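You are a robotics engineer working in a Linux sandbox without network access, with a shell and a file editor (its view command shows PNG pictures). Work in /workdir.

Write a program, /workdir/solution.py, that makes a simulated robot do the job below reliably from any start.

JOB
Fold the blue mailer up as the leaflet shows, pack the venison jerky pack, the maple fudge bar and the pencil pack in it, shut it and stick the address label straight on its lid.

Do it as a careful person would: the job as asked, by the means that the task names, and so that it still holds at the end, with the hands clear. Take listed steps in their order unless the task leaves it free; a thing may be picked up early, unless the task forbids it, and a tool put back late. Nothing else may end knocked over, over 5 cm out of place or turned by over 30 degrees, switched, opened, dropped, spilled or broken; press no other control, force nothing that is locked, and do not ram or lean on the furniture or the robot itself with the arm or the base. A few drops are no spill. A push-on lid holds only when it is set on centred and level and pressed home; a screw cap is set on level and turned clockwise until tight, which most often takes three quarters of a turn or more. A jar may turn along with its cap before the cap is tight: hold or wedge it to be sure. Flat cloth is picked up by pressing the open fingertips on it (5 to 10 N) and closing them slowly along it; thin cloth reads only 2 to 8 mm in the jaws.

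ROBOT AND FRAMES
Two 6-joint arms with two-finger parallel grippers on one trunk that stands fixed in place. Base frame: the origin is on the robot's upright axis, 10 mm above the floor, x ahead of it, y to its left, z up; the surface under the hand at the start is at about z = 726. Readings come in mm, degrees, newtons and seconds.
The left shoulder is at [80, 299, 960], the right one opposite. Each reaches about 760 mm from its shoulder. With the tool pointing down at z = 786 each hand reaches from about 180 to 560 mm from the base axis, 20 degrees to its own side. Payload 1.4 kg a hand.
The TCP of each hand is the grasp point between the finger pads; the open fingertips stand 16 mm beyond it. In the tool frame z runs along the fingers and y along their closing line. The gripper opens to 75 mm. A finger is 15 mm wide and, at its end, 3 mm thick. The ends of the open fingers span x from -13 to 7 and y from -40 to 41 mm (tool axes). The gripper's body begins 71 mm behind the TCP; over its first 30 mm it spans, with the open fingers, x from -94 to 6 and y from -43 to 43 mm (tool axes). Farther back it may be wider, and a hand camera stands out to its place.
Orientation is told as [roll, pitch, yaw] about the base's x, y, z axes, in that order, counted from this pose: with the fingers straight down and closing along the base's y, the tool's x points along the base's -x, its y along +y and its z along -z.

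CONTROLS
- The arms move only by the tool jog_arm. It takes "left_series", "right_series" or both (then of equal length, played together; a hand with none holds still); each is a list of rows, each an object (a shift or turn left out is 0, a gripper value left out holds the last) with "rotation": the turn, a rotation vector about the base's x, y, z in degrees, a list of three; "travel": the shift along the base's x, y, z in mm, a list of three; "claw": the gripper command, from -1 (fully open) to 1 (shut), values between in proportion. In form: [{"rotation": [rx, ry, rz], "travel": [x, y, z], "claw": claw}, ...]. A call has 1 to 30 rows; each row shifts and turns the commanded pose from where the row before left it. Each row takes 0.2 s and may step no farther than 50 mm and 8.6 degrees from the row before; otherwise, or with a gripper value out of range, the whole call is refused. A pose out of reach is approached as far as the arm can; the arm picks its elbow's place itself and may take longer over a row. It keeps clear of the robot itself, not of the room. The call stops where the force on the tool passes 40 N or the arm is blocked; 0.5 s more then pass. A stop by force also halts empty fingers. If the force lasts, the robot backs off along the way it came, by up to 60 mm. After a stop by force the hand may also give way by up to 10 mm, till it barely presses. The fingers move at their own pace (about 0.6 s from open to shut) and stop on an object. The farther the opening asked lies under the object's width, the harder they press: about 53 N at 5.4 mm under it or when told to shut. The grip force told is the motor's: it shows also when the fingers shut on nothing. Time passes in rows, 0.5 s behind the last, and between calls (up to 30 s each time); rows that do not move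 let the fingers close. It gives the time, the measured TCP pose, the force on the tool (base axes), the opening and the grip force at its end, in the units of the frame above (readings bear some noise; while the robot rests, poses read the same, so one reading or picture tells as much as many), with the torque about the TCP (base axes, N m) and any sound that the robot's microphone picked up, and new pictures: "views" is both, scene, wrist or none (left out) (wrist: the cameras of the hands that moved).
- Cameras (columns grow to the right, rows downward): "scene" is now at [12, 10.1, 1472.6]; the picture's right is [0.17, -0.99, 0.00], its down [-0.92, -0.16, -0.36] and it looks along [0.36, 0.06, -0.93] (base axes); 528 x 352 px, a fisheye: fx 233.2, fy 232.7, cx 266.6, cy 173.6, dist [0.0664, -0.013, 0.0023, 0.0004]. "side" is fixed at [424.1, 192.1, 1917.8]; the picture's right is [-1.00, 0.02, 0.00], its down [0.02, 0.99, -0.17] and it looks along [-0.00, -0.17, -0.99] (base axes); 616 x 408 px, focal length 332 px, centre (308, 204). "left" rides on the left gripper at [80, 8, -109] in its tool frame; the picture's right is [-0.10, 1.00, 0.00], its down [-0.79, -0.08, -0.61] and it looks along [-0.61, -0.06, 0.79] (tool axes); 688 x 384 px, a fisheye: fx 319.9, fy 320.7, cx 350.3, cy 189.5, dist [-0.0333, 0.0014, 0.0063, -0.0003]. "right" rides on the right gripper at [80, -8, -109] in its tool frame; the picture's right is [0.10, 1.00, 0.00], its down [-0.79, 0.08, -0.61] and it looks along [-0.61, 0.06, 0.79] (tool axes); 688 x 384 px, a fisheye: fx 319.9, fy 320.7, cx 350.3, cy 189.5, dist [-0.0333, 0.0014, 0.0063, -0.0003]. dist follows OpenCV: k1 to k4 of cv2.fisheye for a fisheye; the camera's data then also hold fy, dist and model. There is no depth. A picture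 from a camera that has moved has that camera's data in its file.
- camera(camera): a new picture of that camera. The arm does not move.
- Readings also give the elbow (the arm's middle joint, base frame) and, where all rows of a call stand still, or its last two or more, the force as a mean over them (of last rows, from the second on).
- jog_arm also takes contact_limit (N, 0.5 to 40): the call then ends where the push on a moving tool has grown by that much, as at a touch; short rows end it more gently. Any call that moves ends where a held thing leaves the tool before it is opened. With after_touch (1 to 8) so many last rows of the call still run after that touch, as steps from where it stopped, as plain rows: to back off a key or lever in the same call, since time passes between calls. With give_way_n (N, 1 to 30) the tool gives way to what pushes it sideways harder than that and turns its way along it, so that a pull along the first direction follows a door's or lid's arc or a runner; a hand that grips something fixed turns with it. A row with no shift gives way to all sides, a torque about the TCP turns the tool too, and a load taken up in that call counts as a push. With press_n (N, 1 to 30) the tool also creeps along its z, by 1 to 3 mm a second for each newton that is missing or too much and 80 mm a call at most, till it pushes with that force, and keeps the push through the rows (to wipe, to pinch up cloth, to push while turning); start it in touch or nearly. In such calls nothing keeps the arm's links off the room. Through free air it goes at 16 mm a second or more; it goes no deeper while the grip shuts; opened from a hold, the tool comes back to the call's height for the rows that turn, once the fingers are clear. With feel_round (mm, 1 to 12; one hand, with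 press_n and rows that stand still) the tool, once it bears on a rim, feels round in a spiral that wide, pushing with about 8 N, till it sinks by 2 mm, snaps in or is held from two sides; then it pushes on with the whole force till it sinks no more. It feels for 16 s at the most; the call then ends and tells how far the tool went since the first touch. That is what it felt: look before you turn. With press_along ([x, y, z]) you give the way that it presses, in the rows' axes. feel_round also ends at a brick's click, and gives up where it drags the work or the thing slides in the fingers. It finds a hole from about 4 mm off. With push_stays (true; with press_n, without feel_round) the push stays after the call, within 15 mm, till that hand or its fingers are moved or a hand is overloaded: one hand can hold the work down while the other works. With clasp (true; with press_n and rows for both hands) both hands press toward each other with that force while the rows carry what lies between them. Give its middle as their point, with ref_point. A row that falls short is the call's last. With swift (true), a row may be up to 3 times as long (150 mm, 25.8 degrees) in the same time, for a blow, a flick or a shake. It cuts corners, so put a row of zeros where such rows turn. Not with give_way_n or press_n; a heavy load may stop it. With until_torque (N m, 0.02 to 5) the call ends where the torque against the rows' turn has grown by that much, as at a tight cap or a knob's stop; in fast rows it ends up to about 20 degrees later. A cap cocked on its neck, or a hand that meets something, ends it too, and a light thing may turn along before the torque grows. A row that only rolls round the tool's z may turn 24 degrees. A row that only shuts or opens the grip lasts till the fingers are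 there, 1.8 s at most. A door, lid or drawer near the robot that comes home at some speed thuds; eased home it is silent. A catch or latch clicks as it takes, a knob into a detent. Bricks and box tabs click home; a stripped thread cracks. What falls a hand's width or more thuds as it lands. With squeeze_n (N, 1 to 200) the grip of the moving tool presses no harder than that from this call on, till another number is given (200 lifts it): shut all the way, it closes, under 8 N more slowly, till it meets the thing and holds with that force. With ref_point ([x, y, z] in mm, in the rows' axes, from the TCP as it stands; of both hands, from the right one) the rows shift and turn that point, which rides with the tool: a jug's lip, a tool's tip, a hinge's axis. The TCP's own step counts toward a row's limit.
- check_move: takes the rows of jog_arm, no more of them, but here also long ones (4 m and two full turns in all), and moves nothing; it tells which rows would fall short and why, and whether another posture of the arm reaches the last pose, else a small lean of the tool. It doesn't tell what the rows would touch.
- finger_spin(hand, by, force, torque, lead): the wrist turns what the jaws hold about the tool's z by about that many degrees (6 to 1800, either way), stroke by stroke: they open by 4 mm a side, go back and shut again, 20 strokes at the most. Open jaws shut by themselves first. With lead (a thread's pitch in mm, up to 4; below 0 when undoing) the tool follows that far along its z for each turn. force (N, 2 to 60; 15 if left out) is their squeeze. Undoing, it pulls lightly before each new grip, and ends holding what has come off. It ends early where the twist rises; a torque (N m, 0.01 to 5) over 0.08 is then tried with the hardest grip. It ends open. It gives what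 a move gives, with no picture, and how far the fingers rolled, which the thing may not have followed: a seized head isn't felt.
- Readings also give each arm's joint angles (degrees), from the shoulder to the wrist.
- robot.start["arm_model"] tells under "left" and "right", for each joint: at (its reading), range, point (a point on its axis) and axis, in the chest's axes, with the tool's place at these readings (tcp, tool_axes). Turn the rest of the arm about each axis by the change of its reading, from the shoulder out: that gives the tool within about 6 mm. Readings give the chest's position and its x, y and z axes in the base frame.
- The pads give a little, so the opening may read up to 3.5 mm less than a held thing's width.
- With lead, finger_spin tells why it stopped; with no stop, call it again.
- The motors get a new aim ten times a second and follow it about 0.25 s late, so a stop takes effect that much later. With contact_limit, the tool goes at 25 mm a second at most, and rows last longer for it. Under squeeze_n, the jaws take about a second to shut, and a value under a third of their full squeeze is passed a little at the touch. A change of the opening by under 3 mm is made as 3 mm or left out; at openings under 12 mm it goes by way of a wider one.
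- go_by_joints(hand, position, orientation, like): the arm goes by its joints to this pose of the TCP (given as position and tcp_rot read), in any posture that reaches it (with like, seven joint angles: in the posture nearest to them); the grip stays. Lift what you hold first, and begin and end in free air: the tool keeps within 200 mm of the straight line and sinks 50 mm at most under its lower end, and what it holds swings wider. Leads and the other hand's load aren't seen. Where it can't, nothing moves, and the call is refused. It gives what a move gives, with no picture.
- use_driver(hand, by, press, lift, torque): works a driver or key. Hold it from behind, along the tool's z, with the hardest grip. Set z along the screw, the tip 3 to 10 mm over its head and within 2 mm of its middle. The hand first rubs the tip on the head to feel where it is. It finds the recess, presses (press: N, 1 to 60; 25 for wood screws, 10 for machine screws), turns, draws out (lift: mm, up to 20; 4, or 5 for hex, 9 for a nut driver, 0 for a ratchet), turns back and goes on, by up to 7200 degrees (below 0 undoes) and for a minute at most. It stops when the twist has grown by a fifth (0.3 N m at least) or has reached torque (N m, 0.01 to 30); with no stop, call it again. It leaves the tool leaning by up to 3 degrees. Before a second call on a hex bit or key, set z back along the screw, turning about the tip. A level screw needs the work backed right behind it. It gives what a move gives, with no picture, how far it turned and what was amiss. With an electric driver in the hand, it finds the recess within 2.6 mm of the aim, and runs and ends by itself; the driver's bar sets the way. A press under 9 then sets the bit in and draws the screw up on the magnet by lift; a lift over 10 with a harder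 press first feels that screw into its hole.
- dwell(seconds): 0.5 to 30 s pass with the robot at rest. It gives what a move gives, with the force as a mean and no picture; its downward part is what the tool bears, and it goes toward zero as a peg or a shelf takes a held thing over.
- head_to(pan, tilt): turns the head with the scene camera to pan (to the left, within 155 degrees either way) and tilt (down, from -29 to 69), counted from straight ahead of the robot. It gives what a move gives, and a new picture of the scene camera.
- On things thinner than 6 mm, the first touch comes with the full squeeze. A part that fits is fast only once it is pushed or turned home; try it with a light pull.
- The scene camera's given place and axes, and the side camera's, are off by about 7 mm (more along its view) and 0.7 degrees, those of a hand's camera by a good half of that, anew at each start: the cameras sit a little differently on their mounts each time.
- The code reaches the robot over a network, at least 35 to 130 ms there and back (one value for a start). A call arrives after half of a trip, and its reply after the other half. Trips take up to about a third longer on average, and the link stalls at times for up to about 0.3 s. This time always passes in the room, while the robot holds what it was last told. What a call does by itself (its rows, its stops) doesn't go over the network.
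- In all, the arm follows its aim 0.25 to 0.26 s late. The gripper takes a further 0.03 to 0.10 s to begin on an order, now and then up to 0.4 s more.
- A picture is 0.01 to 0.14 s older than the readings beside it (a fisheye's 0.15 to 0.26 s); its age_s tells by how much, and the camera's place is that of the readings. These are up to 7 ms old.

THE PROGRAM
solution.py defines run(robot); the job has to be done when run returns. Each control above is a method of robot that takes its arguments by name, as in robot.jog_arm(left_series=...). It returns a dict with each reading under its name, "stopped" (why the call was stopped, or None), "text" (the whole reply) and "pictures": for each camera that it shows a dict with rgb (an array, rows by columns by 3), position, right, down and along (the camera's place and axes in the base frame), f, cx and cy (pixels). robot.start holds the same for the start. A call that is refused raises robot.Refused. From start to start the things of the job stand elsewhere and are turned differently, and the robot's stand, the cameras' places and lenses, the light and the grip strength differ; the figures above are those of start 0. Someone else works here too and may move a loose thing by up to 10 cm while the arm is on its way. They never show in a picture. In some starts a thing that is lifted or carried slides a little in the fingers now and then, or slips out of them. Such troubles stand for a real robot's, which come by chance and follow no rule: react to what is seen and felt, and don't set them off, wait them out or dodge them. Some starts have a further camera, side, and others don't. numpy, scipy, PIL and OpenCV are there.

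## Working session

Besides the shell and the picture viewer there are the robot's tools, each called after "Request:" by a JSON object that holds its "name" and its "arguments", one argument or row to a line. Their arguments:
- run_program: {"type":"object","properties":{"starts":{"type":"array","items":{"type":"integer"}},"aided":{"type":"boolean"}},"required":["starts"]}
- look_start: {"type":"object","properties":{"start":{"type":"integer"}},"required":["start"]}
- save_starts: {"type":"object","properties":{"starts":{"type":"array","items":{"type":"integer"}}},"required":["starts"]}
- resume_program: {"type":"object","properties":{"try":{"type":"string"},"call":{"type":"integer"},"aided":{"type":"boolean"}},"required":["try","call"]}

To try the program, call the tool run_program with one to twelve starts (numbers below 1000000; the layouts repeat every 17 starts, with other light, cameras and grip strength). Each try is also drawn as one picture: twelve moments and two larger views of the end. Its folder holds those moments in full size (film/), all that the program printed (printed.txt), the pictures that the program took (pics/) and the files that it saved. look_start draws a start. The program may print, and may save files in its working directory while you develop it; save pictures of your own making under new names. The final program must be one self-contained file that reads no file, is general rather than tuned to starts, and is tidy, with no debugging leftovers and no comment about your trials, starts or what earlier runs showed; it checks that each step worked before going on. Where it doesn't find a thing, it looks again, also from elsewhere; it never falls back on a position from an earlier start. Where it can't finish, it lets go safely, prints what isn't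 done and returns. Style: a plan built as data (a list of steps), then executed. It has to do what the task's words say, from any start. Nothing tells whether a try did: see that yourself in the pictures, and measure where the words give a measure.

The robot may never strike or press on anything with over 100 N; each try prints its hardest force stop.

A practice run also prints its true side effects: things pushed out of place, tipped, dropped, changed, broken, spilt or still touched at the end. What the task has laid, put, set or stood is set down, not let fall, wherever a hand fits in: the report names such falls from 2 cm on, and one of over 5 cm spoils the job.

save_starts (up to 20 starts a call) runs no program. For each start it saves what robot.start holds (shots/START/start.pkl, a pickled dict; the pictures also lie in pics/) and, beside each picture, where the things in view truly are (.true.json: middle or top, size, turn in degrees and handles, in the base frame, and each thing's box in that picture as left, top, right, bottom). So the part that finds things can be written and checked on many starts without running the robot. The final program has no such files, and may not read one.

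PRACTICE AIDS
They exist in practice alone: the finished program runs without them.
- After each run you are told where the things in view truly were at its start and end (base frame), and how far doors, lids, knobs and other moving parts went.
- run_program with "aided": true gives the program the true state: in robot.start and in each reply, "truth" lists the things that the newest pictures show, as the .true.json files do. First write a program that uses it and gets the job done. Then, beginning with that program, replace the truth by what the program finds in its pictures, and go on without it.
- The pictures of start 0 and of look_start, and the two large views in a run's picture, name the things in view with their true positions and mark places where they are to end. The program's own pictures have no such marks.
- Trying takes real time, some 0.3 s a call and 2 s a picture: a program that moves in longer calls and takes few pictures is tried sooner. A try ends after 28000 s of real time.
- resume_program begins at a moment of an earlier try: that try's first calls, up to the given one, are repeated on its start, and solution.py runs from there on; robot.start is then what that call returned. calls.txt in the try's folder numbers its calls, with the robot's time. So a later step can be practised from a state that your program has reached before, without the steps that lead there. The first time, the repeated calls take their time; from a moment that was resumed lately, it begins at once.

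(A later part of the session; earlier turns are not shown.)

```bash
cd /workdir; cat lg.sh; cat mk.py
```

```text
#!/bin/bash
# lg.sh RUN_N first_step last_step [brief]
f=runs/${1/_/_start}/log.txt
awk -v a=$2 -v b=$3 '/^==/{on=($2>=a && $2<=b)} on' $f | sed -E 's/ +/ /g; s/\[ /[/g; s/\. /.0 /g; s/ \]/]/g; s/approached as far as the arm can: //' | { if [ -n "$4" ]; then grep -v ' err \[.*F \['; else cat; fi; } | grep -v -E '\[-?(2[67]|3[12])[0-9]\.[0-9] -[23][0-9.]* 1[89]' | cut -c1-160
"""mk.py [final] [from=RUN_startN:STEP] [stop=N] [tries=N] [film=3,4] [cams=-1,1]"""
import sys,glob,base64,zlib,py_compile
F=sorted(glob.glob('/workdir/src/[a-y]_*.py')); s=''.join(open(f).read() for f in F); D={}; X=''
for a in sys.argv[1:]:
    k,_,v=a.partition('=')
    if k=='from':
        r,st=v.split(':'); st,_,i=st.partition('.'); f=sorted(glob.glob(f'/workdir/runs/{r.replace("_","_start")}/state_{int(st):02d}_*.pkl'))[int(i or 0)]
        D['state']=base64.b64encode(zlib.compress(open(f,'rb').read())).decode(); print('resume',f.split('/')[-2],'call',int(f[:-4].split('_')[-1]))
    elif k=='exp': X=open(v).read()
    elif k!='final': D[k]=eval(v+',') if k in('film','cams') else eval(v)
if 'final' not in sys.argv: s+='\nDEV = %r\n'%D+open('/workdir/src/z_dev.py').read()+X
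open('/workdir/solution.py','w').write(s); py_compile.compile('/workdir/solution.py',doraise=True)
import runpy; runpy.run_path('/workdir/solution.py')
```

```bash
cd /workdir && cat src/e_job.py
```

```text
# ---------------------------------------------------------------- carrying out a plan

# A step makes its acts from what is known by then.  It is done when the creases named in
# `folds` are seen within their ranges and its `test`, if any, holds.  The steps after a
# `vital` one cannot do without it.  Earlier steps that it `rests_on` are done again if they come undone.
Step = namedtuple("Step", "name acts folds test vital rests_on", defaults=({}, None, True, ()))
Act = namedtuple("Act", "verb arguments options")
ATTEMPTS = 6
SLIP, TRAIL = 0.15, 13
ROOM = Frame([0, 0, 0], -90)


def act(verb, *arguments, **options):
    return Act(verb, arguments, options)


def verbs(names):
    """For each of these methods of Job, a function that writes a call to it down as an act."""
    return [partial(act, name) for name in names.split()]


def aims_of(acts):
    """The aims of those acts that work on the mailer."""
    for verb, arguments, options in acts:
        if verb == "until":
            yield from aims_of(arguments[1])
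        elif verb in ("move", "travel") and "frame" not in options:
            for step in arguments:
                yield from [step] if isinstance(step, Aim) else step


class Needs:
    """The reach and the room that acts need round the mailer."""

    def __init__(self, acts):
        self.choices = [[*map(Needs, ways)] for verb, ways, _ in acts if verb == "either"]
        self.hands = []
        for side in SIDES:
            aims = itertools.accumulate(
                [Aim(side, jaws=0, point=TIP), *[aim for aim in aims_of(acts) if aim.side == side]],
                lambda before, aim: Aim(*[old if new is None else new for old, new in zip(before, aim)]))
            poses = [(np.vstack([hand_balls(round(aim.jaws)), WRIST_LINK]), aim.at - aim.rot @ aim.point, aim.rot)
                     for aim in aims if aim.at is not None and aim.rot is not None]
            if poses:
                balls = np.vstack([placed(*pose) for pose in poses])
                kept = np.unique(balls // 10, axis=0, return_index=True)[1]
                self.hands.append((side, *map(np.array, zip(*poses)), balls[kept], kept // len(poses[0][0])))

    def spare(self, frame, rig):
        """How many mm are left at the tightest place."""
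        spares = [100, *[max(way.spare(frame, rig) for way in ways) for ways in self.choices]]
        for side, shapes, tcps, rots, balls, owners in self.hands:
            balls = placed(balls, frame.origin, frame.axes)
            joints, margins = inverse(side, frame.to_base(tcps), frame.axes @ rots)
            spares += [margins.min(), (rig.clutter.distance(balls[:, :3]) - balls[:, 3]).min()]
            for tight in {joint_margin(joints).argmin(), owners[body_gaps(balls).argmin()]}:
                spares += rig.belief.leeway(side, joints[tight], shapes[tight])
        return min(spares)


def between(start, end, share):
    """A frame on the mailer's way.  While it turns, it is drawn toward the robot, so that the lid swings clear."""
    turn = wrap(end.yaw - start.yaw)
    bow = [-2 * abs(turn) * share * max(0, 1 - share), 0, 0]
    return Frame(start.origin + share * (end.origin - start.origin) + bow, start.yaw + share * turn)


def apart(a, b):
    """By about how many mm a thing of the mailer's size differs between two frames."""
    return norm(a.origin - b.origin) + 2 * abs(wrap(a.yaw - b.yaw))


def carried(aims, start, goal, share, rise=0, **more):
    """Where hands that hold the mailer at the aims are at this share of its way, in the start's frame."""
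    frame = between(start, goal, share)
    return [Aim(aim.side, start.to_local(frame.to_base(aim.at + rise * UP)), rot_z(frame.yaw - start.yaw) @ aim.rot, **more)
            for aim in aims]


def slipping(aims):
    """The aims for a fingertip that is to drag the card along the given ones.
    It slips more when it pushes than when it pulls, and the soft arm trails behind."""
    places = np.array([aim.at for aim in aims])
    places[1:, 1] += 2 * SLIP * np.maximum(np.diff(places[:, 1]), 0).cumsum()
    lead = TRAIL * (places[-1] - places[0]) / max(8, norm(places[-1] - places[0]))
    led = [aim._replace(at=place + lead) for aim, place in zip(aims, places)]
    return [*led, led[-1], aims[-1]._replace(at=places[-1], rows=2)]


class Job(Rig):
    def __init__(self, robot):
        super().__init__(robot)
        self.table = None
        self.places = {}
        self.facts = set()
        self.attempts = 0  # at the present step, before the present one
        self.taken = None  # the thing that was gripped last, and the aim at which it was
        self.earlier = self.views = None  # the belief and the pictures of the last look at the mailer

    # ---- looking

    def overview(self):
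        self.travel(*[Aim(side, [side * 530, 240, 940], hold_rot(-side * 50), 0, TIP) for side in SIDES], frame=ROOM)
        return self.picture(HEAD)

    def find_blank(self):
        for pan in (0, 25, -25):
            self.call("head_to", pan=pan, tilt=66)
            view = self.overview()
            self.casts[HEAD] *= view.colour_cast()
            if self.belief.search(view, np.arange(-180, 180, 12)) > 0.4 and self.belief.update([view], 24) > 0.6:
                self.table, self.clutter = table_layout(view, self.belief)
                return
        raise Trouble("no flat blue mailer is to be seen")

    def viewpoints(self, side, frame, count=12):
        """Varied poses in which the hand's camera sees the blank, in an order that makes a short way."""
        clearance, (eye, axes) = self.clearance_test(side, 0), self.belief.mounts[side]
        found = []
        for u, v, z, turn, front, out in self.random.uniform([-40, -120, 75, -60, -20, -15],
                                                             [240, 130, 200, 100, 45, 40], (3000, 6)):
            aim = Aim(side, [side * u, v, z], hold_rot(side * turn, front, side * out), 0, TIP)
            rot = frame.axes @ aim.rot
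            tcp = frame.to_base(aim.at) - rot @ TIP
            joints, margin = inverse(side, tcp, rot)
            facing = rot @ axes[:, 2] @ unit(self.belief.frame.to_base([0, 60, 0]) - tcp - rot @ eye)
            if len(found) < count and margin > 24 and facing > 0.85 and clearance(joints) > 45:
                found.append((aim, joints))
        tour = [found.pop(np.argmax([aim.at[2] for aim, _ in found]))]
        while found:
            tour.append(found.pop(np.argmin([abs(joints - tour[-1][1]).max() for _, joints in found])))
        return [aim for aim, _ in tour]

    def calibrate(self):
        """Learn the errors of the arms from how their cameras see the flat blank."""
        belief = self.belief = Belief(self.belief.mounts)
        self.find_blank()
        for side in SIDES:
            frame, fits = self.stage(), []
            for aim in self.viewpoints(side, frame):
                self.travel(aim, frame=frame, room=35)
                view = self.picture(side)
                self.casts[side] *= view.colour_cast() ** (1 / (1 + len(fits)))
                fits.append(belief.try_update([view], 50 if sum(fits) < 3 else 20, 0.7))
            if np.mean(fits) < 0.7:
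                raise Trouble("the pictures of the blank do not agree with each other")
            view = self.overview()
            if belief.agreement([view]) < 0.88:
                raise Trouble("the blank has been moved")
        belief.fix_errors()
        self.table, self.clutter = table_layout(view, belief)
        self.note_places(view)
        self.earlier = belief.mean.copy()
        self.facts.add("calibrated")

    def spot(self, thing, view):
        if thing is LABEL:
            return find_label(view, self.belief.table + LABEL_LEVEL, grown(self.clutter.heights == FEEDER_HEIGHT, 25))
        return find_pack(view, thing, self.belief.table + TRAY_FLOOR, self.table)

    def note_places(self, view):
        self.places.update({thing: frame for thing in [*PACKS, LABEL] if (frame := self.spot(thing, view))})

    def look_for(self, thing):
        """Find a thing anew: with the head's camera, or else with the hands' from all over the table."""
        self.places.pop(thing, None)
        self.note_places(self.overview())
        for side in SIDES[::-1] if thing is LABEL else SIDES:
            for u, v, turn in ((430, 330, 0), (330, 240, 0), (480, 230, 0), (380, 440, 0), (230, 350, 0), (170, 290, 90)):
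                if thing not in self.places:
                    self.travel(Aim(side, [side * u, v, 940], hold_rot(side * turn, (v - 330) / 12), OPEN, TIP), frame=ROOM)
                    self.note_places(self.picture(side))
        if thing not in self.places:
            raise Trouble(f"the {thing.name} is nowhere to be seen")

    def sight(self, side, thing):
        """Check and sharpen a thing's place with the camera of the hand that is about to take it."""
        frame, seen = self.places[thing], self.spot(thing, self.picture(side))
        if seen:
            seen = self.places[thing] = Frame(seen.origin, frame.yaw + wrap(seen.yaw - frame.yaw, 180))
        else:
            self.look_for(thing)
        if not seen or apart(frame, seen) > 45:
            raise Trouble(f"the {thing.name} is not where it was")
        vars(frame).update(vars(seen))  # the acts that follow refer to this very frame

    def stage(self):
        """A frame near the mailer round which both hands can move freely."""
        return Frame(np.clip(self.belief.frame.origin, [350, -100, 0], [430, 100, np.inf]), -90)

    def peek(self, *sides):
        """Check and sharpen the mailer's place with the cameras of the hands that are about to touch it."""
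        self.belief.loosen(4, 4)
        if not self.belief.try_update([self.picture(side) for side in sides], 20, 0.55):
            raise Trouble("the mailer is not where it was")

    def inspect(self, parts=()):
        """Look at the mailer with all three cameras.  The creases of `parts` may be anywhere."""
        self.travel(*[Aim(side, [side * 165, -30, 190], hold_rot(side * 75, 0, side * 20), 0, TIP) for side in SIDES],
                    frame=self.stage())
        belief, views = self.belief, [self.picture(side) for side in NAME]
        self.move([Aim(side, [side * 320, -30, 190], pace=40) for side in SIDES], frame=self.stage())
        expected, tried = belief.mean.copy(), []
        for guess, widely in ((expected, False), (expected, True), (self.earlier, True)):
            belief.mean = guess.copy()
            if widely:
                belief.search(views[1], np.arange(-60, 61, 10))
                belief.update(views, 30)
                for part in [*parts] * min(2, len(parts)):
                    belief.scan(views, part, np.arange(-48, 141, 4))
            belief.loosen(8, 8)
            fit, agreement = belief.update(views, 24), belief.agreement(views)
            quality = min(fit + 0.1, agreement)
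            tried.append((agreement + fit / 2 - 0.02 * widely, quality, belief.mean, belief.cov))
            if quality > 0.92:
                break
        _, quality, belief.mean, belief.cov = max(tried, key=lambda entry: entry[0])
        if quality < 0.7:
            raise Trouble("the mailer does not look as it should")
        self.earlier, self.views = belief.mean.copy(), views

    # ---- keeping the mailer where the hands can work on it

    def easiest(self, aims, frame, lift=0):
        """The first of the aims with enough reach and room, or else the best, and the mm that it has to spare."""
        clearance = self.clearance_test(aims[0].side, aims[0].jaws)

        def spare(aim, place):
            joints, margin = joints_for(aim._replace(at=place), frame)
            return min(12, margin, *self.belief.leeway(aim.side, joints, hand_balls(round(aim.jaws))), clearance(joints) + 35)

        spares = [min(spare(aim, place) for place in (aim.at, aim.at + lift * UP, backed(aim, 120).at)) for aim in aims]
        return aims[np.argmax(spares)], max(spares)

    def better_place(self, needs, enough):
        """A better place for the mailer, if the first of the coming needs is not met where it lies."""
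        start = self.belief.frame
        card = start.to_local(card_points(*self.belief.poses()))

        def lying(frame):
            return min(self.clutter.distance(frame.to_base(card)).min(), within(self.table, frame.origin) - 50)

        def merit(pose, ahead=len(needs)):
            frame = Frame([*pose[:2], start.origin[2]], pose[2])
            spare = [min(lying(between(start, frame, share)) + 8 for share in (0.3, 0.5, 0.7)), lying(frame)]
            spare += [some.spare(frame, self) for some in needs[:ahead]]
            weights = np.r_[1, 1, 1, 0.12 * 0.8 ** np.arange(ahead - 1)]
            askew = max(0, abs(frame.yaw + 90) - 45)
            return weights @ sum(np.clip(spare, -40 - 60 * (weights == 1), limit) for limit in (0, 8, 16, 26)) \
                - 0.05 * apart(start, frame) - 10 * askew

        if min(needs[0].spare(start, self), lying(start) + 5) > enough:
            return None
        here = np.array([*start.origin[:2], start.yaw])
        guesses = sorted(self.random.uniform([280, -220, -135], [480, 120, -45], (900, 3)), key=partial(merit, ahead=1))
        guesses = [here, *sorted(guesses[-40:], key=merit)[-3:]]
        x, y, yaw = best = max((climb(merit, guess, [20, 20, 8], 2) for guess in guesses), key=merit)
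        return Frame([x, y, start.origin[2]], yaw) if merit(best) > merit(here) + 8 else None

    def make_room(self, coming):
        """Shift the mailer till the first of the coming lists of acts fits."""
        needs = [Needs(acts) for acts in coming]
        for enough in (4, 2, 0, -2, -6):
            goal = self.better_place(needs, enough)
            if not goal:
                return
            self.shift(goal)
            self.inspect()

    def haul(self, aims, acts):
        """Take the mailer, which is held at the aims, to where the acts fit, and carry them out."""
        start, goal = self.belief.frame, self.better_place([Needs(acts)], 8)
        if goal:
            self.belief.expect_at(goal)
            self.move(*[carried(aims, start, goal, share, pace=6) for share in np.linspace(0.25, 1, 4)], frame=start)
        self.carry_out(acts)

    def handles(self, sides, spots, jaws, goal):
        """The aims at the spots from which the hands can best take the mailer to the goal, and the mm that they have to spare."""
        frames = [between(self.belief.frame, goal, share) for share in (0, 0.6, 1.25)]
        card = frames[0].to_local(card_points(*self.belief.poses()))
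        standing = cKDTree(np.vstack([card[card[:, 2] > spots[0][2] + 20], [0, 0, -500]]))

        def rated(aim):
            needs = Needs([act("move", aim, aim._replace(at=aim.at + 45 * UP))])
            hand = placed(hand_balls(jaws), aim.at - aim.rot @ TIP, aim.rot)
            beside = (standing.query(hand[:, :3] + [[0 * UP], [45 * UP]])[0] - hand[:, 3]).min()
            arms = [arm_balls(forward(aim.side, joints_for(aim, frame)[0]), hand_balls(jaws)) for frame in frames]
            return aim, min(25, beside + 10, *[needs.spare(frame, self) for frame in frames]), arms

        def merit(choice):
            _, spares, arms = zip(*choice)
            spares = [*spares, *[min(25, *map(gap, *pair)) for pair in itertools.combinations(arms, 2)]]
            return min(spares) + 0.1 * sum(spares)

        options = [[rated(Aim(side, np.multiply(spot, [side, 1, 1]), hold_rot(side * turn, front, side * out), jaws, TIP))
                    for spot in spots for front in (0, 15, 30, -15)
                    for turn, out in ([(0, 0)] if jaws else itertools.product((0, 40, 80), (5, 20)))] for side in sides]
        aims, spares, _ = zip(*max(itertools.product(*options), key=merit))
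        return aims, min(spares)

    def shift(self, goal):
        """Take the mailer by its side walls to the goal, or else slide it with fingertips pressed on it."""
        belief, start = self.belief, self.belief.frame
        shut = belief.angle("lid") > 30
        walls = [side for side in SIDES if belief.angle(("outer", side)) > 80 and not shut]
        flat = [(150, 0, 3), (115, 25, 3), (215, 0, 3), (60, 0, 3), *([(70, 165, 3)] if belief.angle("back") < 10 else [])]
        for goal in [between(start, goal, share) for share in (1, 0.6, 0.35)]:
            aims, spare = (self.handles(walls, [(95, -5, 52), (95, -35, 52)], 34, goal) if walls else
                           self.handles(SIDES, [(72, 25, 77)] if shut else flat, 0, goal))
            if spare > -3:
                break
        hands = partial(carried, aims, start, goal)
        self.travel(*hands(0, 45, jaws=aims[0].jaws, point=TIP))
        self.peek(*[aim.side for aim in aims])
        if walls:
            self.move(hands(0, pace=12), frame=start)
            self.grip(walls, 200, (5, 13), "a side wall")
            belief.expect_at(goal)
            self.move(*[hands(share, 4, pace=10) for share in np.linspace(0, 1, 5)], hands(1, rows=3),
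                      hands(1, jaws=34, rows=3), hands(1, 45), frame=start)
            return
        ways = [slipping(way) for way in zip(*[hands(share, 5, pace=7) for share in np.linspace(0, 1 + SLIP, 5)])]
        self.move(hands(0, 5, pace=12), frame=start)
        belief.expect_at(goal)
        self.move(hands(0, 5, rows=6), *zip(*ways), frame=start, press_n=3, press_along=[0, 0, -1])
        self.move([Aim(way[-1].side, way[-1].at + 45 * UP) for way in ways], frame=start)
        for side in SIDES:
            self.settle(side)

    # ---- the other acts

    def expect(self, angles):
        for part, angle in angles.items():
            self.belief.expect(part, angle, 8)

    def listen(self):
        self.clicks = 0

    def either(self, *ways):
        """Carry out the first list of acts that has ample room, or else the one that has most."""
        self.carry_out(max(ways, key=lambda acts: min(20, Needs(acts).spare(self.belief.frame, self))))

    def until(self, test, *ways):
        """Try one list of acts after the other till the test holds."""
        for acts in ways:
            if not test(self):
                self.carry_out(acts)

    def bear_down(self, side, force):
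        """Press down with this force; how far the joints must be wound up for it is felt on the way."""
        self.move(Aim(side, push=down(force - 8)))
        self.move(Aim(side, push=down(force - 8 + np.clip(force - norm(self.arms[side].force), 0, 12)), rows=2))

    def has_arrived(self, side, way, slack):
        """Whether the hand has got as far along this way as it was to go."""
        return self.arms[side].lag @ self.belief.frame.axes @ way < slack

    def arrived(self, side, way, slack):
        if not self.has_arrived(side, way, slack):
            raise Trouble(f"something is in the {NAME[side]} hand's way")

    def holds(self, side, widths, what):
        if not widths[0] <= self.arms[side].opening <= widths[1]:
            self.taken = None
            raise Trouble(f"the {NAME[side]} hand does not hold {what}")

    def grip(self, sides, squeeze, widths, what, jaws=0):
        """Close the jaws, wait till they stand still, and check the width of what they hold."""
        for _ in range(8):
            before = [self.arms[side].opening for side in sides]
            self.move([Aim(side, jaws=jaws, rows=2) for side in sides], squeeze_n=squeeze)
            if np.allclose(before, [self.arms[side].opening for side in sides], atol=0.35):
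                break
        for side in sides:
            self.holds(side, widths, what)

    def take(self, thing, aim, squeeze, widths):
        self.grip([aim.side], squeeze, widths, f"the {thing.name}")
        self.taken = thing, aim

    def release(self, aim):
        self.move(aim, squeeze_n=200)
        self.taken = None

    def put_back(self):
        thing, aim = self.taken
        frame = self.places[thing]
        self.travel(backed(aim, 120, jaws=None), frame=frame)
        self.move(backed(aim, 2, jaws=None, pace=10), backed(aim, 2, rows=4), backed(aim, 120), frame=frame)

    def draw_clear(self, side, laden):
        """If the hand is close to something, move it a little along the freest way."""
        arm, posture = self.arms[side], self.posture(side)
        clearance = self.clearance_test(side, arm.opening)
        tips = [posture.tcp + posture.rot @ [0, y * arm.opening / 2, 12] for y in SIDES]

        def freedom(shift):
            way = [inverse(side, posture.tcp + share * shift, posture.rot) for share in (0.3, 0.6, 1)]
            crossed = sum(card_depth(tip, shift[None], *self.belief.poses())[0] < 1.2 for tip in tips)
            spare = sum(min(clearance(joints), 15) + 5 * min(margin, 0) for joints, margin in way)
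            return spare - 60 * crossed - norm(shift[:2]) / 3

        if clearance(inverse(side, *posture[:2])[0]) < 12:
            ways = [UP, -posture.rot[:, 2], (0, -side, 0), (0, -2 * side, -0.8), (-1, 0, 0), (-1, 0, -0.8), (-1, -side, 0)]
            shift = max((35 * np.add(way, UP) for way in (ways[:1] if laden else ways)), key=freedom)
            self.move(Aim(side, self.place_of(side, ROOM) + shift @ ROOM.axes, pace=10), frame=ROOM)

    def withdraw(self):
        """Let go of the mailer and draw the hands away from it.  A hand that has a firm hold goes last."""
        for side, arm in sorted(self.arms.items(), key=lambda item: item[1].opening - item[1].wanted.jaws):
            laden = self.taken and self.taken[1].side == side
            if not laden:
                with suppress(Trouble):
                    self.move(Aim(side, point=TIP, push=NO_PUSH),
                              Aim(side, jaws=min(OPEN, arm.opening + 14) * (arm.opening > 1), rows=2), squeeze_n=200)
            for _ in range(3):
                with suppress(Trouble):
                    self.draw_clear(side, laden)

    # ---- steps

    def carry_out(self, acts):
        for verb, arguments, options in acts:
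            getattr(self, verb)(*arguments, **options)

    def is_done(self, step):
        folded = all(low <= self.belief.angle(part) <= high for part, (low, high) in step.folds.items())
        return folded and (step.test is None or step.test(self))

    def attempt(self, step, later):
        if "calibrated" in self.facts and not self.taken:
            self.make_room([coming.acts(self) for coming in [step, *later]])
        self.views = None
        self.carry_out(step.acts(self))

    def achieve(self, step, later):
        """Attempt a step till a look at the mailer shows that it is done."""
        self.attempts, known = -1, len(self.facts)
        for _ in range(3 * ATTEMPTS):
            try:
                if "calibrated" in self.facts and not self.views:
                    self.inspect({part: None for some in [step, *step.rests_on] for part in some.folds})
                if self.is_done(step):
                    return True
                self.attempts += 1
                if self.attempts >= (ATTEMPTS if step.vital else 1) + 2 * (len(self.facts) - known):
                    break
                self.attempt(next((earlier for earlier in step.rests_on if not self.is_done(earlier)), step), later)
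            except Trouble as trouble:
                print(f"{step.name}: {trouble}")
                self.views = None
                self.withdraw()
        if self.taken:
            with suppress(Trouble):
                self.put_back()
        return False

    def perform(self, plan):
        """Carry the steps out in their order; returns those that are not done."""
        undone = []
        for number, step in enumerate(plan):
            if any(earlier.vital for earlier in undone) or not self.achieve(step, plan[number + 1:number + 9]):
                undone.append(step)
        return undone
```

```bash
cd /workdir && cat src/f_plan.py
```

```text
# ---------------------------------------------------------------- the acts of each step

go, fly, haul, bear_down, grip, take, release = verbs("move travel haul bear_down grip take release")
peek, sight, look_for, listen, arrived, holds = verbs("peek sight look_for listen arrived holds")
calibrate, expect, either, until = verbs("calibrate expect either until")
ONE_CARD, ONE_LABEL = (0.7, 9), (0.15, 3)


def pause(side, seconds):
    return Aim(side, rows=round(5 * seconds))


def swing(hinge, flat, up=UP):
    """Places on a flap that turns about its hinge from `flat` toward `up`, or `behind` it."""
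    def place(angle, radius, behind=0.0):
        c, s = np.cos(angle * RAD), np.sin(angle * RAD)
        return hinge + np.multiply(flat, radius * c + behind * s) + np.multiply(up, radius * s - behind * c)

    return place


def sweep(start, end, pitch):
    return np.linspace(start, end, int(np.ceil(abs(end - start) / pitch)) + 1)


def press(side, place, force):
    return go(Aim(side, place + 7 * UP), Aim(side, place, pace=4), Aim(side, push=down(force)))


def hold_down(side, place, force):
    return [press(side, place, 0), bear_down(side, force)]


def over(side, place, job):
    """A shut hand above the place where it is to hold the mailer down.  Near the robot it stands more upright."""
    lean = np.interp(job.belief.frame.to_base(place)[0], [330, 390], [0, 15])
    return Aim(side, place + 80 * UP, hold_rot(0, lean, side * 22), 0, TIP)


def lift_off(side, place, rise=80):
    return go(Aim(side, push=NO_PUSH), Aim(side, place + rise * UP))


def pinch_up(side, part, place, outward, rot, finger, job):
    """Press one fingertip down by a crease, catch the flap's edge with the other, and rock it up."""
    width, lean = 2 * abs(finger[1]), (3.4, 4.8, 2.4)[job.attempts % 3]
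    return [fly(Aim(side, place + 45 * UP, rot(lean), width, finger)), peek(side),
            press(side, place, 22),
            go(Aim(side, place - 2 * np.array(outward), jaws=width - 18), pause(side, 1.2),
               Aim(side, rot=rot(-2), rows=18), squeeze_n=9),
            go(Aim(side, rot=rot(-35)), pause(side, 4)), expect({part: 20}),
            go(Aim(side, jaws=OPEN, rows=3), Aim(side, rot=rot(-10), push=NO_PUSH),
               Aim(side, place + 4 * np.array(outward) + 50 * UP), squeeze_n=200)]


def start_front(job):
    return [either(*[pinch_up(side, "front", [side * u, -61, 2.5], [0, -1, 0], partial(hold_rot, side * 90),
                              [0, -side * 37.5, 16], job) for u in (75, -75) for side in (RIGHT, LEFT)])]


def push_front(side, job):
    """Push the wall far over, so that it springs back to upright."""
    wall, hold, now = swing([side * 70, -59, 1.5], [0, -1, 0]), [-side * 38, 45, 3], job.belief.angle("front")

    def pushing(angle):
        rot = rot_y(side * 25) @ hold_rot(side * 90, np.interp(angle, [20, 90], [4, 0]))
        return Aim(side, wall(angle, 70, 1) - 15 * UP, rot, OPEN, [0, side * 37.5, 16], [0, 2.5 + angle / 30, 0], rows=3)

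    first = np.clip(now - 15, 20, 80)
    entry = pushing(first).at + [0, -12, -4]
    return [fly(pushing(first)._replace(at=entry + 55 * UP), over(-side, hold, job)), peek(LEFT, RIGHT),
            *hold_down(-side, hold, 29),
            go(Aim(side, entry, pace=12), Aim(side, entry + [0, 12, 0], push=[0, 3, 0], pace=4),
               *map(pushing, sweep(first, 90, 10))),
            go(*[Aim(side, wall(a, 59, 1.5), push=wall(a, 1.5, -7) - wall(a, 0)) for a in sweep(100, 155, 10)],
               pause(side, 5)),
            expect({"front": 89, ("front ear", LEFT): -18, ("front ear", RIGHT): -18}),
            go(*[Aim(side, wall(a, 59, 1.5), push=NO_PUSH) for a in sweep(150, 85, 20)], Aim(side, wall(82, 110))),
            lift_off(-side, hold)]


def fold_front(job):
    return [either(push_front(RIGHT, job), push_front(LEFT, job))]


def fold_front_ear(side, job):
    part, hold = ("front ear", side), [-side * 82, 95, 3]
    tilt = rot_x(90 - job.belief.angle("front"))
    ear, now = swing([side * 95, -59, 1.5] + tilt @ (43.5 * UP), [side, 0, 0], [0, 1, 0]), job.belief.angle(part)

    def holding(angle, rise=0, **more):
        return Aim(side, ear(angle, 35) + rise * UP, hold_rot(side * (max(angle, 12) - 90)), **more)

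    first = max(now, 12)
    return [fly(holding(now, 65, jaws=56 if now < 30 else 30, point=TIP), over(-side, hold, job)), peek(LEFT, RIGHT),
            *hold_down(-side, hold, 29), go(holding(now, pace=20)),
            go(holding(first, jaws=14, rows=4)), grip([side], 12, ONE_CARD, "the ear"),
            go(*map(holding, sweep(first, 144, 6)), pause(side, 5)), expect({part: 87}),
            go(*map(holding, sweep(138, 90, 6)), Aim(side, jaws=20, rows=2), holding(90, 65), squeeze_n=200),
            lift_off(-side, hold)]


def start_back_ear(side, job):
    return pinch_up(side, ("back ear", side), [side * 86, 85, 2.5], [side, 0, 0],
                    lambda lean: rot_y(side * lean) @ hold_rot(0, 24), [6, side * 35, 16], job)


def fold_back_ear(side, job):
    part, hold = ("back ear", side), [-side * 55, 80, 3]
    ear, first = swing([side * 95, 85, 1.5], [side, 0, 0]), np.clip(job.belief.angle(part) - 15, 20, 80)
    rot = rot_y(side * 10) @ hold_rot(0, 20)

    def pushing(angle):
        return Aim(side, ear(angle, 50 + (angle - 20) / 18, 1) - 11 * UP, rot, 60, [6, -side * 30, 16])

    entry = pushing(first).at + [side * 14, 0, -2.7]
    return [fly(pushing(first)._replace(at=entry + 45 * UP), over(-side, hold, job)), peek(LEFT, RIGHT),
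            *hold_down(-side, hold, 23),
            go(Aim(side, entry, pace=12), Aim(side, entry - [side * 13, 0, 0], pace=6), *map(pushing, sweep(first, 90, 10))),
            go(*[Aim(side, ear(a, 43)) for a in sweep(100, 150, 10)], pause(side, 5)), expect({part: 88}),
            go(*[Aim(side, ear(a, 43, 1.5)) for a in sweep(140, 80, 20)], Aim(side, [side * 110, 85, 100])),
            lift_off(-side, hold)]


def crank(side, angle, lean, rise=0, **more):
    """A hand at a back ear, by which it turns the back wall."""
    place = swing([side * 95, 59, 1.5], [0, 1, 0])(angle + 40, 46)
    return Aim(side, place + rise * np.array([0, -0.3, 1]), hold_rot(0, lean), **more)


def take_crank(side, angle, lean):
    return [fly(crank(side, angle, lean, 55, jaws=34, point=TIP)), peek(side),
            go(crank(side, angle, lean, pace=15)), grip([side], 200, ONE_CARD, "the back ear")]


def at_wall(side, u, z, lean=None, jaws=None, **more):
    """A hand in the middle of a side wall, its wrist leaning outward."""
    return Aim(side, np.array([side * u, -4, z]), None if lean is None else rot_y(side * lean) @ hold_rot(0, 30), jaws, **more)


def has_clicked(job):
    return job.clicks >= 2


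def seat_tabs(side):
    """Squeeze the inner wall's foot over its slots, ease the grip, and press on the wall's top with the palm."""
    def seating(lean, force):
        return [go(at_wall(side, 91, 16, 0, 18, point=TIP, pace=10), pause(side, 0.2), at_wall(side, 95, 14, 0, 0),
                   pause(side, 0.6), at_wall(side, 96, 14, lean, rows=3), pause(side, 0.6)),
                go(at_wall(side, 98, 9, rows=2), Aim(side, point=PALM, push=down(force)), pause(side, 1.6),
                   Aim(side, push=down(4)), squeeze_n=5),
                go(Aim(side, jaws=15), Aim(side, push=down(force)), pause(side, 0.8), Aim(side, push=NO_PUSH), squeeze_n=200)]

    return until(has_clicked, seating(-4, 22), seating(-6, 27), seating(-2, 30), seating(-5, 30))


def leave_wall(side):
    return go(Aim(side, point=TIP, push=NO_PUSH, rows=3), Aim(side, jaws=30), at_wall(side, 95, 110, 0))


def roll_wall(side, meanwhile=()):
    """With a finger under the flap: raise the outer wall, bend the rest over the ears, and press the tabs home."""
    outer, inner = swing([98, 0, 1.5], [1, 0, 0]), swing([98, 0, 74.5], UP, [-1, 0, 0])

    def straddle(inside, outside=None, spread=1.0, **more):
        across = spread * np.array([65, -37.5]) if outside is None else np.subtract(outside, inside)
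        jaws = min(norm(across), OPEN)
        return at_wall(side, *(inside + unit(across) * jaws / 2), np.arctan2(-across[1], across[0]) / RAD, jaws, **more)

    return [go(*[at_wall(side, *outer(angle, 130)[::2], pace=12) for angle in sweep(20, 50, 10)],
               *[at_wall(side, *outer(angle, 128)[::2], 30, pace=15) for angle in sweep(60, 97, 10)]),
            expect({("outer", side): 90}), listen(),
            go(at_wall(side, *inner(30, 52)[::2], pace=3), pause(side, 1.6)),
            go(*[straddle(inner(30, 50)[::2], spread=share, rows=2) for share in sweep(0.16, 1, 0.17)],
               straddle(inner(45, 52)[::2], pace=3), pause(side, 1.6)),
            go(*[straddle(inner(angle, 52)[::2], pace=5) for angle in (60, 75)]), *meanwhile,
            expect({("ridge", side): 90, ("inner", side): 90, ("front ear", side): 90, ("back ear", side): 90}),
            go(straddle((44, 72), (104, 42), pace=5), straddle((47, 50), (99, 34), pace=6),
               straddle((58, 28), (99, 24), pace=6), straddle((68, 15), (100, 15), pace=6), pause(side, 0.4)),
            seat_tabs(side), leave_wall(side)]


def flap_is_raised(job):
    return job.belief.angle(("outer", LEFT)) > 3.5


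def fold_left_wall(job):
    """The hands crank the back wall up by turns.  The right one keeps hold of it,
    and lifts the blank so that the left one gets under the side flap."""
    now = job.belief.angle("back")
    taken = 55 if now < 35 else min(now, 86)

    def holding(angle, **more):
        return crank(RIGHT, angle, angle - min(taken, 50), **more)

    def reaching_under(lift, roll):
        lifted = holding(92, pace=12, push=NO_PUSH)
        return [fly(at_wall(LEFT, 275, 30, 40, 0, point=TIP)), peek(LEFT, HEAD),
                go(lifted._replace(at=lifted.at + lift * UP, rot=rot_y(roll) @ lifted.rot)),
                go(at_wall(LEFT, 265, 12, 40, pace=15), at_wall(LEFT, 228, 11, pace=15), at_wall(LEFT, 229, 18),
                   holding(86, pace=12), Aim(RIGHT, push=down(8))),
                holds(RIGHT, ONE_CARD, "the back ear"), expect({("outer", LEFT): 9, "back": 86}), peek(LEFT, HEAD)]

    taking = take_crank(RIGHT, taken, taken - min(taken, 50))
    folding = [go(*map(holding, sweep(taken, 92, 5))), expect({"back": 90}),
               until(flap_is_raised, reaching_under(45, 4), reaching_under(55, 7), reaching_under(65, 10)),
               *roll_wall(LEFT, [go(holding(91, push=down(12)))]),
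               go(Aim(RIGHT, push=NO_PUSH, rows=3), Aim(RIGHT, jaws=14, rows=2), holding(91, rise=65))]
    if now >= 35:
        return taking + folding
    raising = [crank(LEFT, angle, 7 + angle - now) for angle in sweep(now, taken, 5)]
    leaving = go(Aim(LEFT, jaws=30, rows=3), crank(LEFT, taken, 40, 55), Aim(LEFT, [-150, -5, 110], hold_rot(0, 25, -20)))
    return [*take_crank(LEFT, now, 7), go(*raising), expect({"back": taken}), *taking,
            haul([raising[-1], holding(taken)], [leaving, *folding])]


def fold_right_wall(job):
    """The left hand tips the box by its left wall so that the right gets under its flap."""
    return [fly(at_wall(LEFT, 95, 105, 0, 34, point=TIP), at_wall(RIGHT, 266, 60, 30, 0, point=TIP)), peek(LEFT, RIGHT),
            go(at_wall(LEFT, 95, 35, pace=20)), grip([LEFT], 200, (5, 13), "the left wall"),
            go(at_wall(LEFT, 103, 37, 14), at_wall(RIGHT, 255, 50), at_wall(RIGHT, 215, 50, pace=15),
               [at_wall(RIGHT, 220, 48), at_wall(LEFT, 95, 35, 0, rows=12)], Aim(LEFT, push=down(15))),
            *roll_wall(RIGHT), leave_wall(LEFT)]


def press_tabs(side, job):
    return [fly(at_wall(side, 93, 105, 0, 40, point=TIP)), peek(side), go(at_wall(side, 88, 16, pace=15)),
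            seat_tabs(side), leave_wall(side)]


def nearer_hand(frame):
    return LEFT if frame.origin[1] > 0 else RIGHT


def approach(thing, aim, frame, nearest):
    """Come near a thing, and find it anew on the way."""
    return [fly(backed(aim, 120), frame=frame), sight(aim.side, thing),
            go(backed(aim, nearest), pause(aim.side, 0.4), frame=frame), sight(aim.side, thing)]


def slide(pack, start, distance, job):
    """Put the fingertips down on a pack or behind it, and slide it sideways."""
    frame = job.places[pack]
    aim, _ = job.easiest([Aim(nearer_hand(frame), np.array(start), rot_z(flip) @ hold_rot(0, lean), 55, CORNER)
                          for lean in (10, 25, 35, 45) for flip in (0, 180)], frame, 40)
    slid = aim._replace(at=aim.at + [0, distance, 0])
    return [fly(aim._replace(at=aim.at + 40 * UP), frame=frame), sight(aim.side, pack),
            go(aim._replace(pace=8), slid._replace(pace=6), slid._replace(at=slid.at + [0, -distance / 3, 40]), frame=frame),
            look_for(pack)]


def lay_in(pack, aim, job):
    """Put the pack on the stack, with the wrist leaning away from the open lid."""
    side, (_, width, height) = aim.side, pack.size
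    level = CARD + height * len(job.facts.intersection(PACKS))
    laid = Aim(side, np.array([0, 7, level + aim.at[2] + 5]),
               hold_rot(side * 90, 12, side * np.arcsin(abs(aim.rot[0, 2])) / RAD), point=TIP)
    return [fly(backed(laid, 125 - level), load=[(x, 0, 12, 24) for x in (-40, 0, 40)]),
            holds(side, (width - 8, width + 8), f"the {pack.name}"), peek(-side, HEAD),
            go(backed(laid, 15, pace=15), laid._replace(pace=4)), release(Aim(side, jaws=width + 9, rows=4)),
            go(backed(laid, 20, pace=8), backed(laid, 110 - level))]


def pack_in(pack, job):
    if job.taken:
        return lay_in(*job.taken, job)
    if pack not in job.places:
        return [look_for(pack)]
    frame, width = job.places[pack], pack.size[1]
    side = nearer_hand(frame)
    aim, spare = job.easiest(
        [Aim(side, (3 + abs(front) / 2) * UP, rot_z(flip) @ hold_rot(side * 90, front, side * along), width + 22, TIP)
         for front in (0, 5, -5, 10, -10) for along in (10, 20) for flip in (0, 180)], frame)
    toward = np.sign(frame.to_local(shoulder(side))[1])
    far = spare < 6 and norm((frame.origin - shoulder(side))[:2]) > 520
    for other in [other for other in PACKS if other != pack and other in job.places and other not in job.facts]:
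        half = np.divide(other.size, 2)
        u, v, _ = frame.to_local(job.places[other].to_base(lattice(-half, half, 8))).T
        if (crowding := v[(abs(u) < 18) & (abs(v) < width / 2 + 15)]).size:
            return slide(pack, [0, 0, 9], -35 * np.sign(crowding.mean()), job)
        if far and np.any((abs(u) < 60) & (abs(v - 65 * toward) < 45)):
            return pack_in(other, job)
    if far:
        return slide(pack, [0, -toward * (width / 2 + 12), 7], 70 * toward, job)
    return [*approach(pack, aim, frame, 30), go(backed(aim, 25, rows=2), aim._replace(pace=7), frame=frame),
            arrived(side, -UP, 5), take(pack, aim, 6, (width - 8, width + 8)),
            go(backed(aim, 25, jaws=0, pace=7), backed(aim, 110, jaws=0), frame=frame),
            *lay_in(pack, aim, job)]


def is_packed(pack, job):
    """Note the packs that show inside the box; the next one laid in will hide them."""
    inside = region(job.belief.frame, [-86, -55], [86, 55])
    for some, view in itertools.product(PACKS, job.views):
        colour, shown = view.from_above(pack_colour(view, some), job.belief.table + 30)
        if (colour * shown * inside).sum() * MAP_PITCH ** 2 > 0.3 * some.size[0] * some.size[1]:
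            job.facts.add(some)
    return pack in job.facts


LID_HINGE = np.array([0, 59, 74.5])


def on_lid(u, lid, radius, above=0.0):
    return swing(LID_HINGE + [u, 0, 0], UP, [0, -1, 0])(lid, radius, above)


def on_tuck(lid, tuck, radius, above=0.0):
    return swing(on_lid(0, lid, 114.5), UP, [0, -1, 0])(lid + tuck, radius, above)


def at_tuck(place, lean=15, **more):
    """The corner of the shut right fingertip, at a place beside the thumb notch."""
    return Aim(RIGHT, np.add(place, [30, 0, 0]), hold_rot(90, lean, 30), 0, CORNER, **more)


def at_wing(side, fold, lid, out=48, high=66, **more):
    place = swing([side * 87, 0, high], [side, 0, 0], [0, -1, 0])(fold, out)
    return Aim(side, LID_HINGE + rot_x(lid) @ place, rot_x(lid) @ rot_z(side * (90 - fold)) @ hold_rot(0, 29), point=TIP, **more)


def leave_wing(side):
    return go(at_wing(side, 92, 45, jaws=12, rows=3), at_wing(side, 92, 45, 50, 100), Aim(side, [side * 125, -40, 115]),
              Aim(side, [side * 190, -30, 165], hold_rot(side * 20, 30)))


def lower_lid(job):
    """Fold both wings and lead them into the box.  The right hand then takes over
    at the tuck flap and holds the lid down till its crease has set."""
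    lid, folds = min(job.belief.angle("lid"), 45), {side: job.belief.angle(("wing", side)) for side in SIDES}

    def wings(share, lid, **more):
        return [at_wing(side, now + share * (92 - now), lid, **more) for side, now in folds.items()]

    def pressing(lid, above=2, **more):
        return at_tuck(on_tuck(lid, 0, 38 if job.belief.angle("tuck") < 12 else -10, above), **more)

    return [fly(*wings(0, lid, out=80, high=120, jaws=34)), peek(LEFT, RIGHT),
            go(wings(0, lid, pace=12)), grip(SIDES, 200, ONE_CARD, "the lid's wing"),
            go(*[wings(0, angle) for angle in sweep(lid, 0, 5)], *[wings(share, 0) for share in sweep(0, 1, 0.045)],
               wings(1, 0, rows=8)),
            expect({("wing", side): 90 for side in SIDES}),
            go(*[wings(1, angle) for angle in sweep(0, 45, 3)]), expect({"lid": 60}),
            leave_wing(RIGHT),
            go(at_tuck([110, -45, 205]), pressing(45, 16), pressing(45, pace=8)),
            leave_wing(LEFT),
            go(*map(pressing, sweep(50, 90, 5)), pause(RIGHT, 5)), go(*map(pressing, sweep(85, 40, 5)))]


PIN = np.array([-95, 15, 76])


def pin_box(aim):
    """Pin the box down by its left wall, with the right hand at the aim."""
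    return [fly(Aim(LEFT, PIN + [-25, 0, 50], hold_rot(0, 0, -20), 0, TIP), aim), peek(LEFT, RIGHT),
            *hold_down(LEFT, PIN, 26)]


UNPIN = go(Aim(LEFT, push=NO_PUSH), Aim(LEFT, PIN + [-25, 0, 50]))


def crease_tuck(job):
    """Press the lid flat and bend the tuck flap over the front wall's edge."""
    lid, tuck, bent = job.belief.angle("lid"), job.belief.angle("tuck"), swing([0, -60, 74], [0, -1, 0], -UP)
    return [*pin_box(at_tuck(on_tuck(lid, tuck, 42, 30))),
            go(*[at_tuck(on_tuck(angle, tuck, 42, 2), pace=12) for angle in sweep(lid, 88, 6)],
               *[at_tuck(bent(angle, 42, 5), 15 + angle / 4, pace=8) for angle in sweep(max(tuck, 10), 50, 10)],
               pause(RIGHT, 4)),
            expect({"lid": 70, "tuck": 27}),
            go(at_tuck(bent(25, 50, 5), 20), at_tuck([0, -150, 70], 20, pace=12)), UNPIN]


def arch_lid(job, u, nearest):
    """Push the flap's edge toward the lid's hinge, so that flap and lid arch up."""
    edge = on_tuck(job.belief.angle("lid"), job.belief.angle("tuck"), 66) - LID_HINGE
    reach, bearing = norm(edge), np.arctan2(-edge[1], edge[2]) / RAD

    def pushing(radius, **more):
        angle = np.interp(radius, [128, max(reach - 10, 130)], [80.5, bearing])
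        return at_tuck(on_lid(u, angle, radius) - [0, 1, 11], np.clip(angle - 65, -5, 22), **more)

    return [*pin_box(pushing(reach + 30)),
            go(pushing(reach + 8), *[pushing(radius, pace=4, push=[0, 3, 0]) for radius in sweep(reach - 3, nearest, 8)],
               pause(RIGHT, 3))]


def curl_tuck(job):
    return [*arch_lid(job, -40, 118), expect({"lid": 68, "tuck": 47}),
            go(pause(RIGHT, 2), at_tuck([-40, -135, 80], push=NO_PUSH, pace=10)), UNPIN]


def shutting(lid, above=3, **more):
    """The left fingertip on the lid, in line with the right one so that the two do not turn the box."""
    return Aim(LEFT, on_lid(-8, lid, 82, above), hold_rot(0, 0, -33), 0, TIP, **more)


def close_lid(start):
    return [go(*[shutting(angle, pace=5) for angle in sweep(start, 90, 5)], Aim(LEFT, push=down(12)), pause(LEFT, 3)),
            expect({"lid": 91, "tuck": 89}), lift_off(LEFT, shutting(90).at, 60)]


def tuck_in(job):
    """Push the flap's edge back over the front wall and wedge it there with the
    fingertip, down which it slides into the box as the left hand presses the lid."""
    way = unit(np.array([0, -1, -3]))

    def has_slid(job):
        return job.has_arrived(LEFT, way, 7)

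    return [*arch_lid(job, 0, 106), expect({"lid": 55, "tuck": 112}), arrived(RIGHT, [0, 1, 0], 9),
            go(at_tuck([0, -46, 62], 20, pace=5), at_tuck([0, -49, 60], 20, push=NO_PUSH)), arrived(RIGHT, [0, 1, 0], 5),
            go(Aim(LEFT, push=NO_PUSH), Aim(LEFT, [-115, 20, 110]), shutting(0)._replace(at=[-115, 25, 160]),
               shutting(26), shutting(34), shutting(44, pace=8), shutting(53, pace=4),
               *[shutting(angle, pace=3, push=8 * way) for angle in (58, 62, 66)], pause(LEFT, 0.6)),
            until(has_slid, *[[go(Aim(LEFT, push=force * way, rows=3), pause(LEFT, 0.6))] for force in (12, 16)]),
            arrived(LEFT, way, 10), expect({"lid": 68}),
            go([at_tuck([0, -54, 82], 20, pace=5), shutting(72, push=down(8))],
               at_tuck([0, -78, 100], 20), at_tuck([40, -90, 140], 20)),
            *close_lid(75)]


def press_lid(job):
    lid = job.belief.angle("lid")
    return [fly(shutting(lid, 45)), peek(LEFT), *close_lid(lid - 5)]


def peel_label(aim, frame):
    """Bend the end that overhangs the feeder up with one finger, pinch it, and peel the label off."""
    end = swing(np.array([0, -14, 0]), [0, -1, 0])

    def raising(angle, jaws, **more):
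        return aim._replace(at=end(angle, 28) + rot_x(30) @ [0, jaws / 2 + 1, -16], **more)

    return [*approach(LABEL, aim, frame, 60),
            go(aim._replace(pace=15), *[raising(angle, aim.jaws, pace=4) for angle in (0, 18, 36)],
               raising(60, 0, rows=3)._replace(jaws=24), pause(aim.side, 0.4), frame=frame),
            take(LABEL, aim, 200, ONE_LABEL),
            go(*[Aim(aim.side, [0, v, z], pace=3) for v, z in ((-18, 19), (-10, 29), (0, 54), (0, 100))], frame=frame)]


def lay_label(aim):
    """Lower the label till its far end lies on the lid, pin that end, let go, and press the rest down."""
    side, spots = aim.side, [np.array([LABEL_U, v, 76]) for v in (30, 0, -30)]

    def holding(v, z, lean=30, **more):
        return Aim(side, [LABEL_U, v, z], rot_x(lean) @ aim.rot, point=aim.point, **more)

    return [fly(holding(-30, 180, 15), load=[(-25, 0, 50, 45)]),
            fly(Aim(-side, [-side * 90, 10, 140], hold_rot(-side * 90, 0, -side * 30), 0, CORNER)),
            holds(side, ONE_LABEL, "the label"), peek(-side),
            go(holding(-21, 121), holding(-23, 102, pace=4), holding(-26, 90, pace=3)),
            go(Aim(-side, spots[0] + 25 * UP)), press(-side, spots[0], 8),
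            release(holding(-26, 93, jaws=12, rows=4)),
            go(holding(-70, 103, pace=4), holding(-85, 125), holding(-85, 150, 15)._replace(at=[side * 140, -70, 150])),
            *[some for last, spot in zip(spots, spots[1:]) for some in (
                lift_off(-side, last, 20), press(-side, spot, 8), go(pause(-side, 0.6)))],
            lift_off(-side, spots[-1], 60)]


def stick_label(job):
    if job.taken:
        return lay_label(job.taken[1])
    if LABEL not in job.places:
        return [look_for(LABEL)]
    frame = job.places[LABEL]
    side = nearer_hand(frame)
    aim, _ = job.easiest([Aim(side, np.array([0, -50, -2]), hold_rot(-side * 90, 30, side * tilt), 40, [-8, 0, 16])
                          for tilt in (35, 28, 42, 20, 12)], frame, 130)
    return peel_label(aim, frame) + lay_label(aim)


def is_labelled(job):
    frame = job.belief.frame
    labels = [find_label(view, job.belief.table + LABEL_LEVEL, region(frame, [-55, -20], [55, 20])) for view in job.views]
    return any(label and abs(wrap(label.yaw - frame.yaw)) < 10 for label in labels)


LABEL_U = 20
UPRIGHT, SHUT = (82, 98), {"lid": (85, 100), "tuck": (70, 125)}
WINGS_IN = Step("lead the lid's wings into the box", lower_lid, {"lid": (32, 100), **{("wing", side): (72, 150) for side in SIDES}})
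FLAP_IN = Step("tuck the flap in", tuck_in, {"lid": (72, 100), "tuck": (75, 125)}, rests_on=[WINGS_IN])
PLAN = [
    Step("find the blank and learn the arms' errors", lambda job: [calibrate()], test=lambda job: "calibrated" in job.facts),
    Step("lift the front wall's edge", start_front, {"front": (10, 120)}),
    Step("fold the front wall up", fold_front, {"front": (82, 105), **{("front ear", side): (-60, 120) for side in SIDES}}),
    *[Step(f"fold the {NAME[side]} front ear in", partial(fold_front_ear, side), {("front ear", side): (70, 110)})
      for side in (RIGHT, LEFT)],
    *[step for side in (RIGHT, LEFT) for step in (
        Step(f"lift the {NAME[side]} back ear's edge", partial(start_back_ear, side), {("back ear", side): (10, 120)}),
        Step(f"fold the {NAME[side]} back ear in", partial(fold_back_ear, side), {("back ear", side): (70, 110)}))],
    Step("fold the back wall and the left wall", fold_left_wall, {"back": UPRIGHT, ("outer", LEFT): UPRIGHT}),
    Step("click the left wall's two tabs home", partial(press_tabs, LEFT), test=has_clicked, vital=False),
    Step("fold the right wall", fold_right_wall, {("outer", RIGHT): UPRIGHT}),
    Step("click the right wall's two tabs home", partial(press_tabs, RIGHT), test=has_clicked, vital=False),
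    *[Step(f"pack the {pack.name}", partial(pack_in, pack), test=partial(is_packed, pack)) for pack in PACKS],
    WINGS_IN,
    Step("crease the tuck flap", crease_tuck, {"lid": (30, 100), "tuck": (14, 140)}, rests_on=[WINGS_IN]),
    Step("bend the tuck flap farther", curl_tuck, {"lid": (30, 100), "tuck": (33, 140)}, vital=False),
    FLAP_IN,
    Step("press the lid shut", press_lid, SHUT, rests_on=[WINGS_IN, FLAP_IN]),
    Step("stick the address label on the lid", stick_label, test=is_labelled),
    Step("leave the lid shut", press_lid, SHUT, rests_on=[WINGS_IN, FLAP_IN]),
]


def run(robot):
    for step in Job(robot).perform(PLAN):
        print("Not done:", step.name)
```

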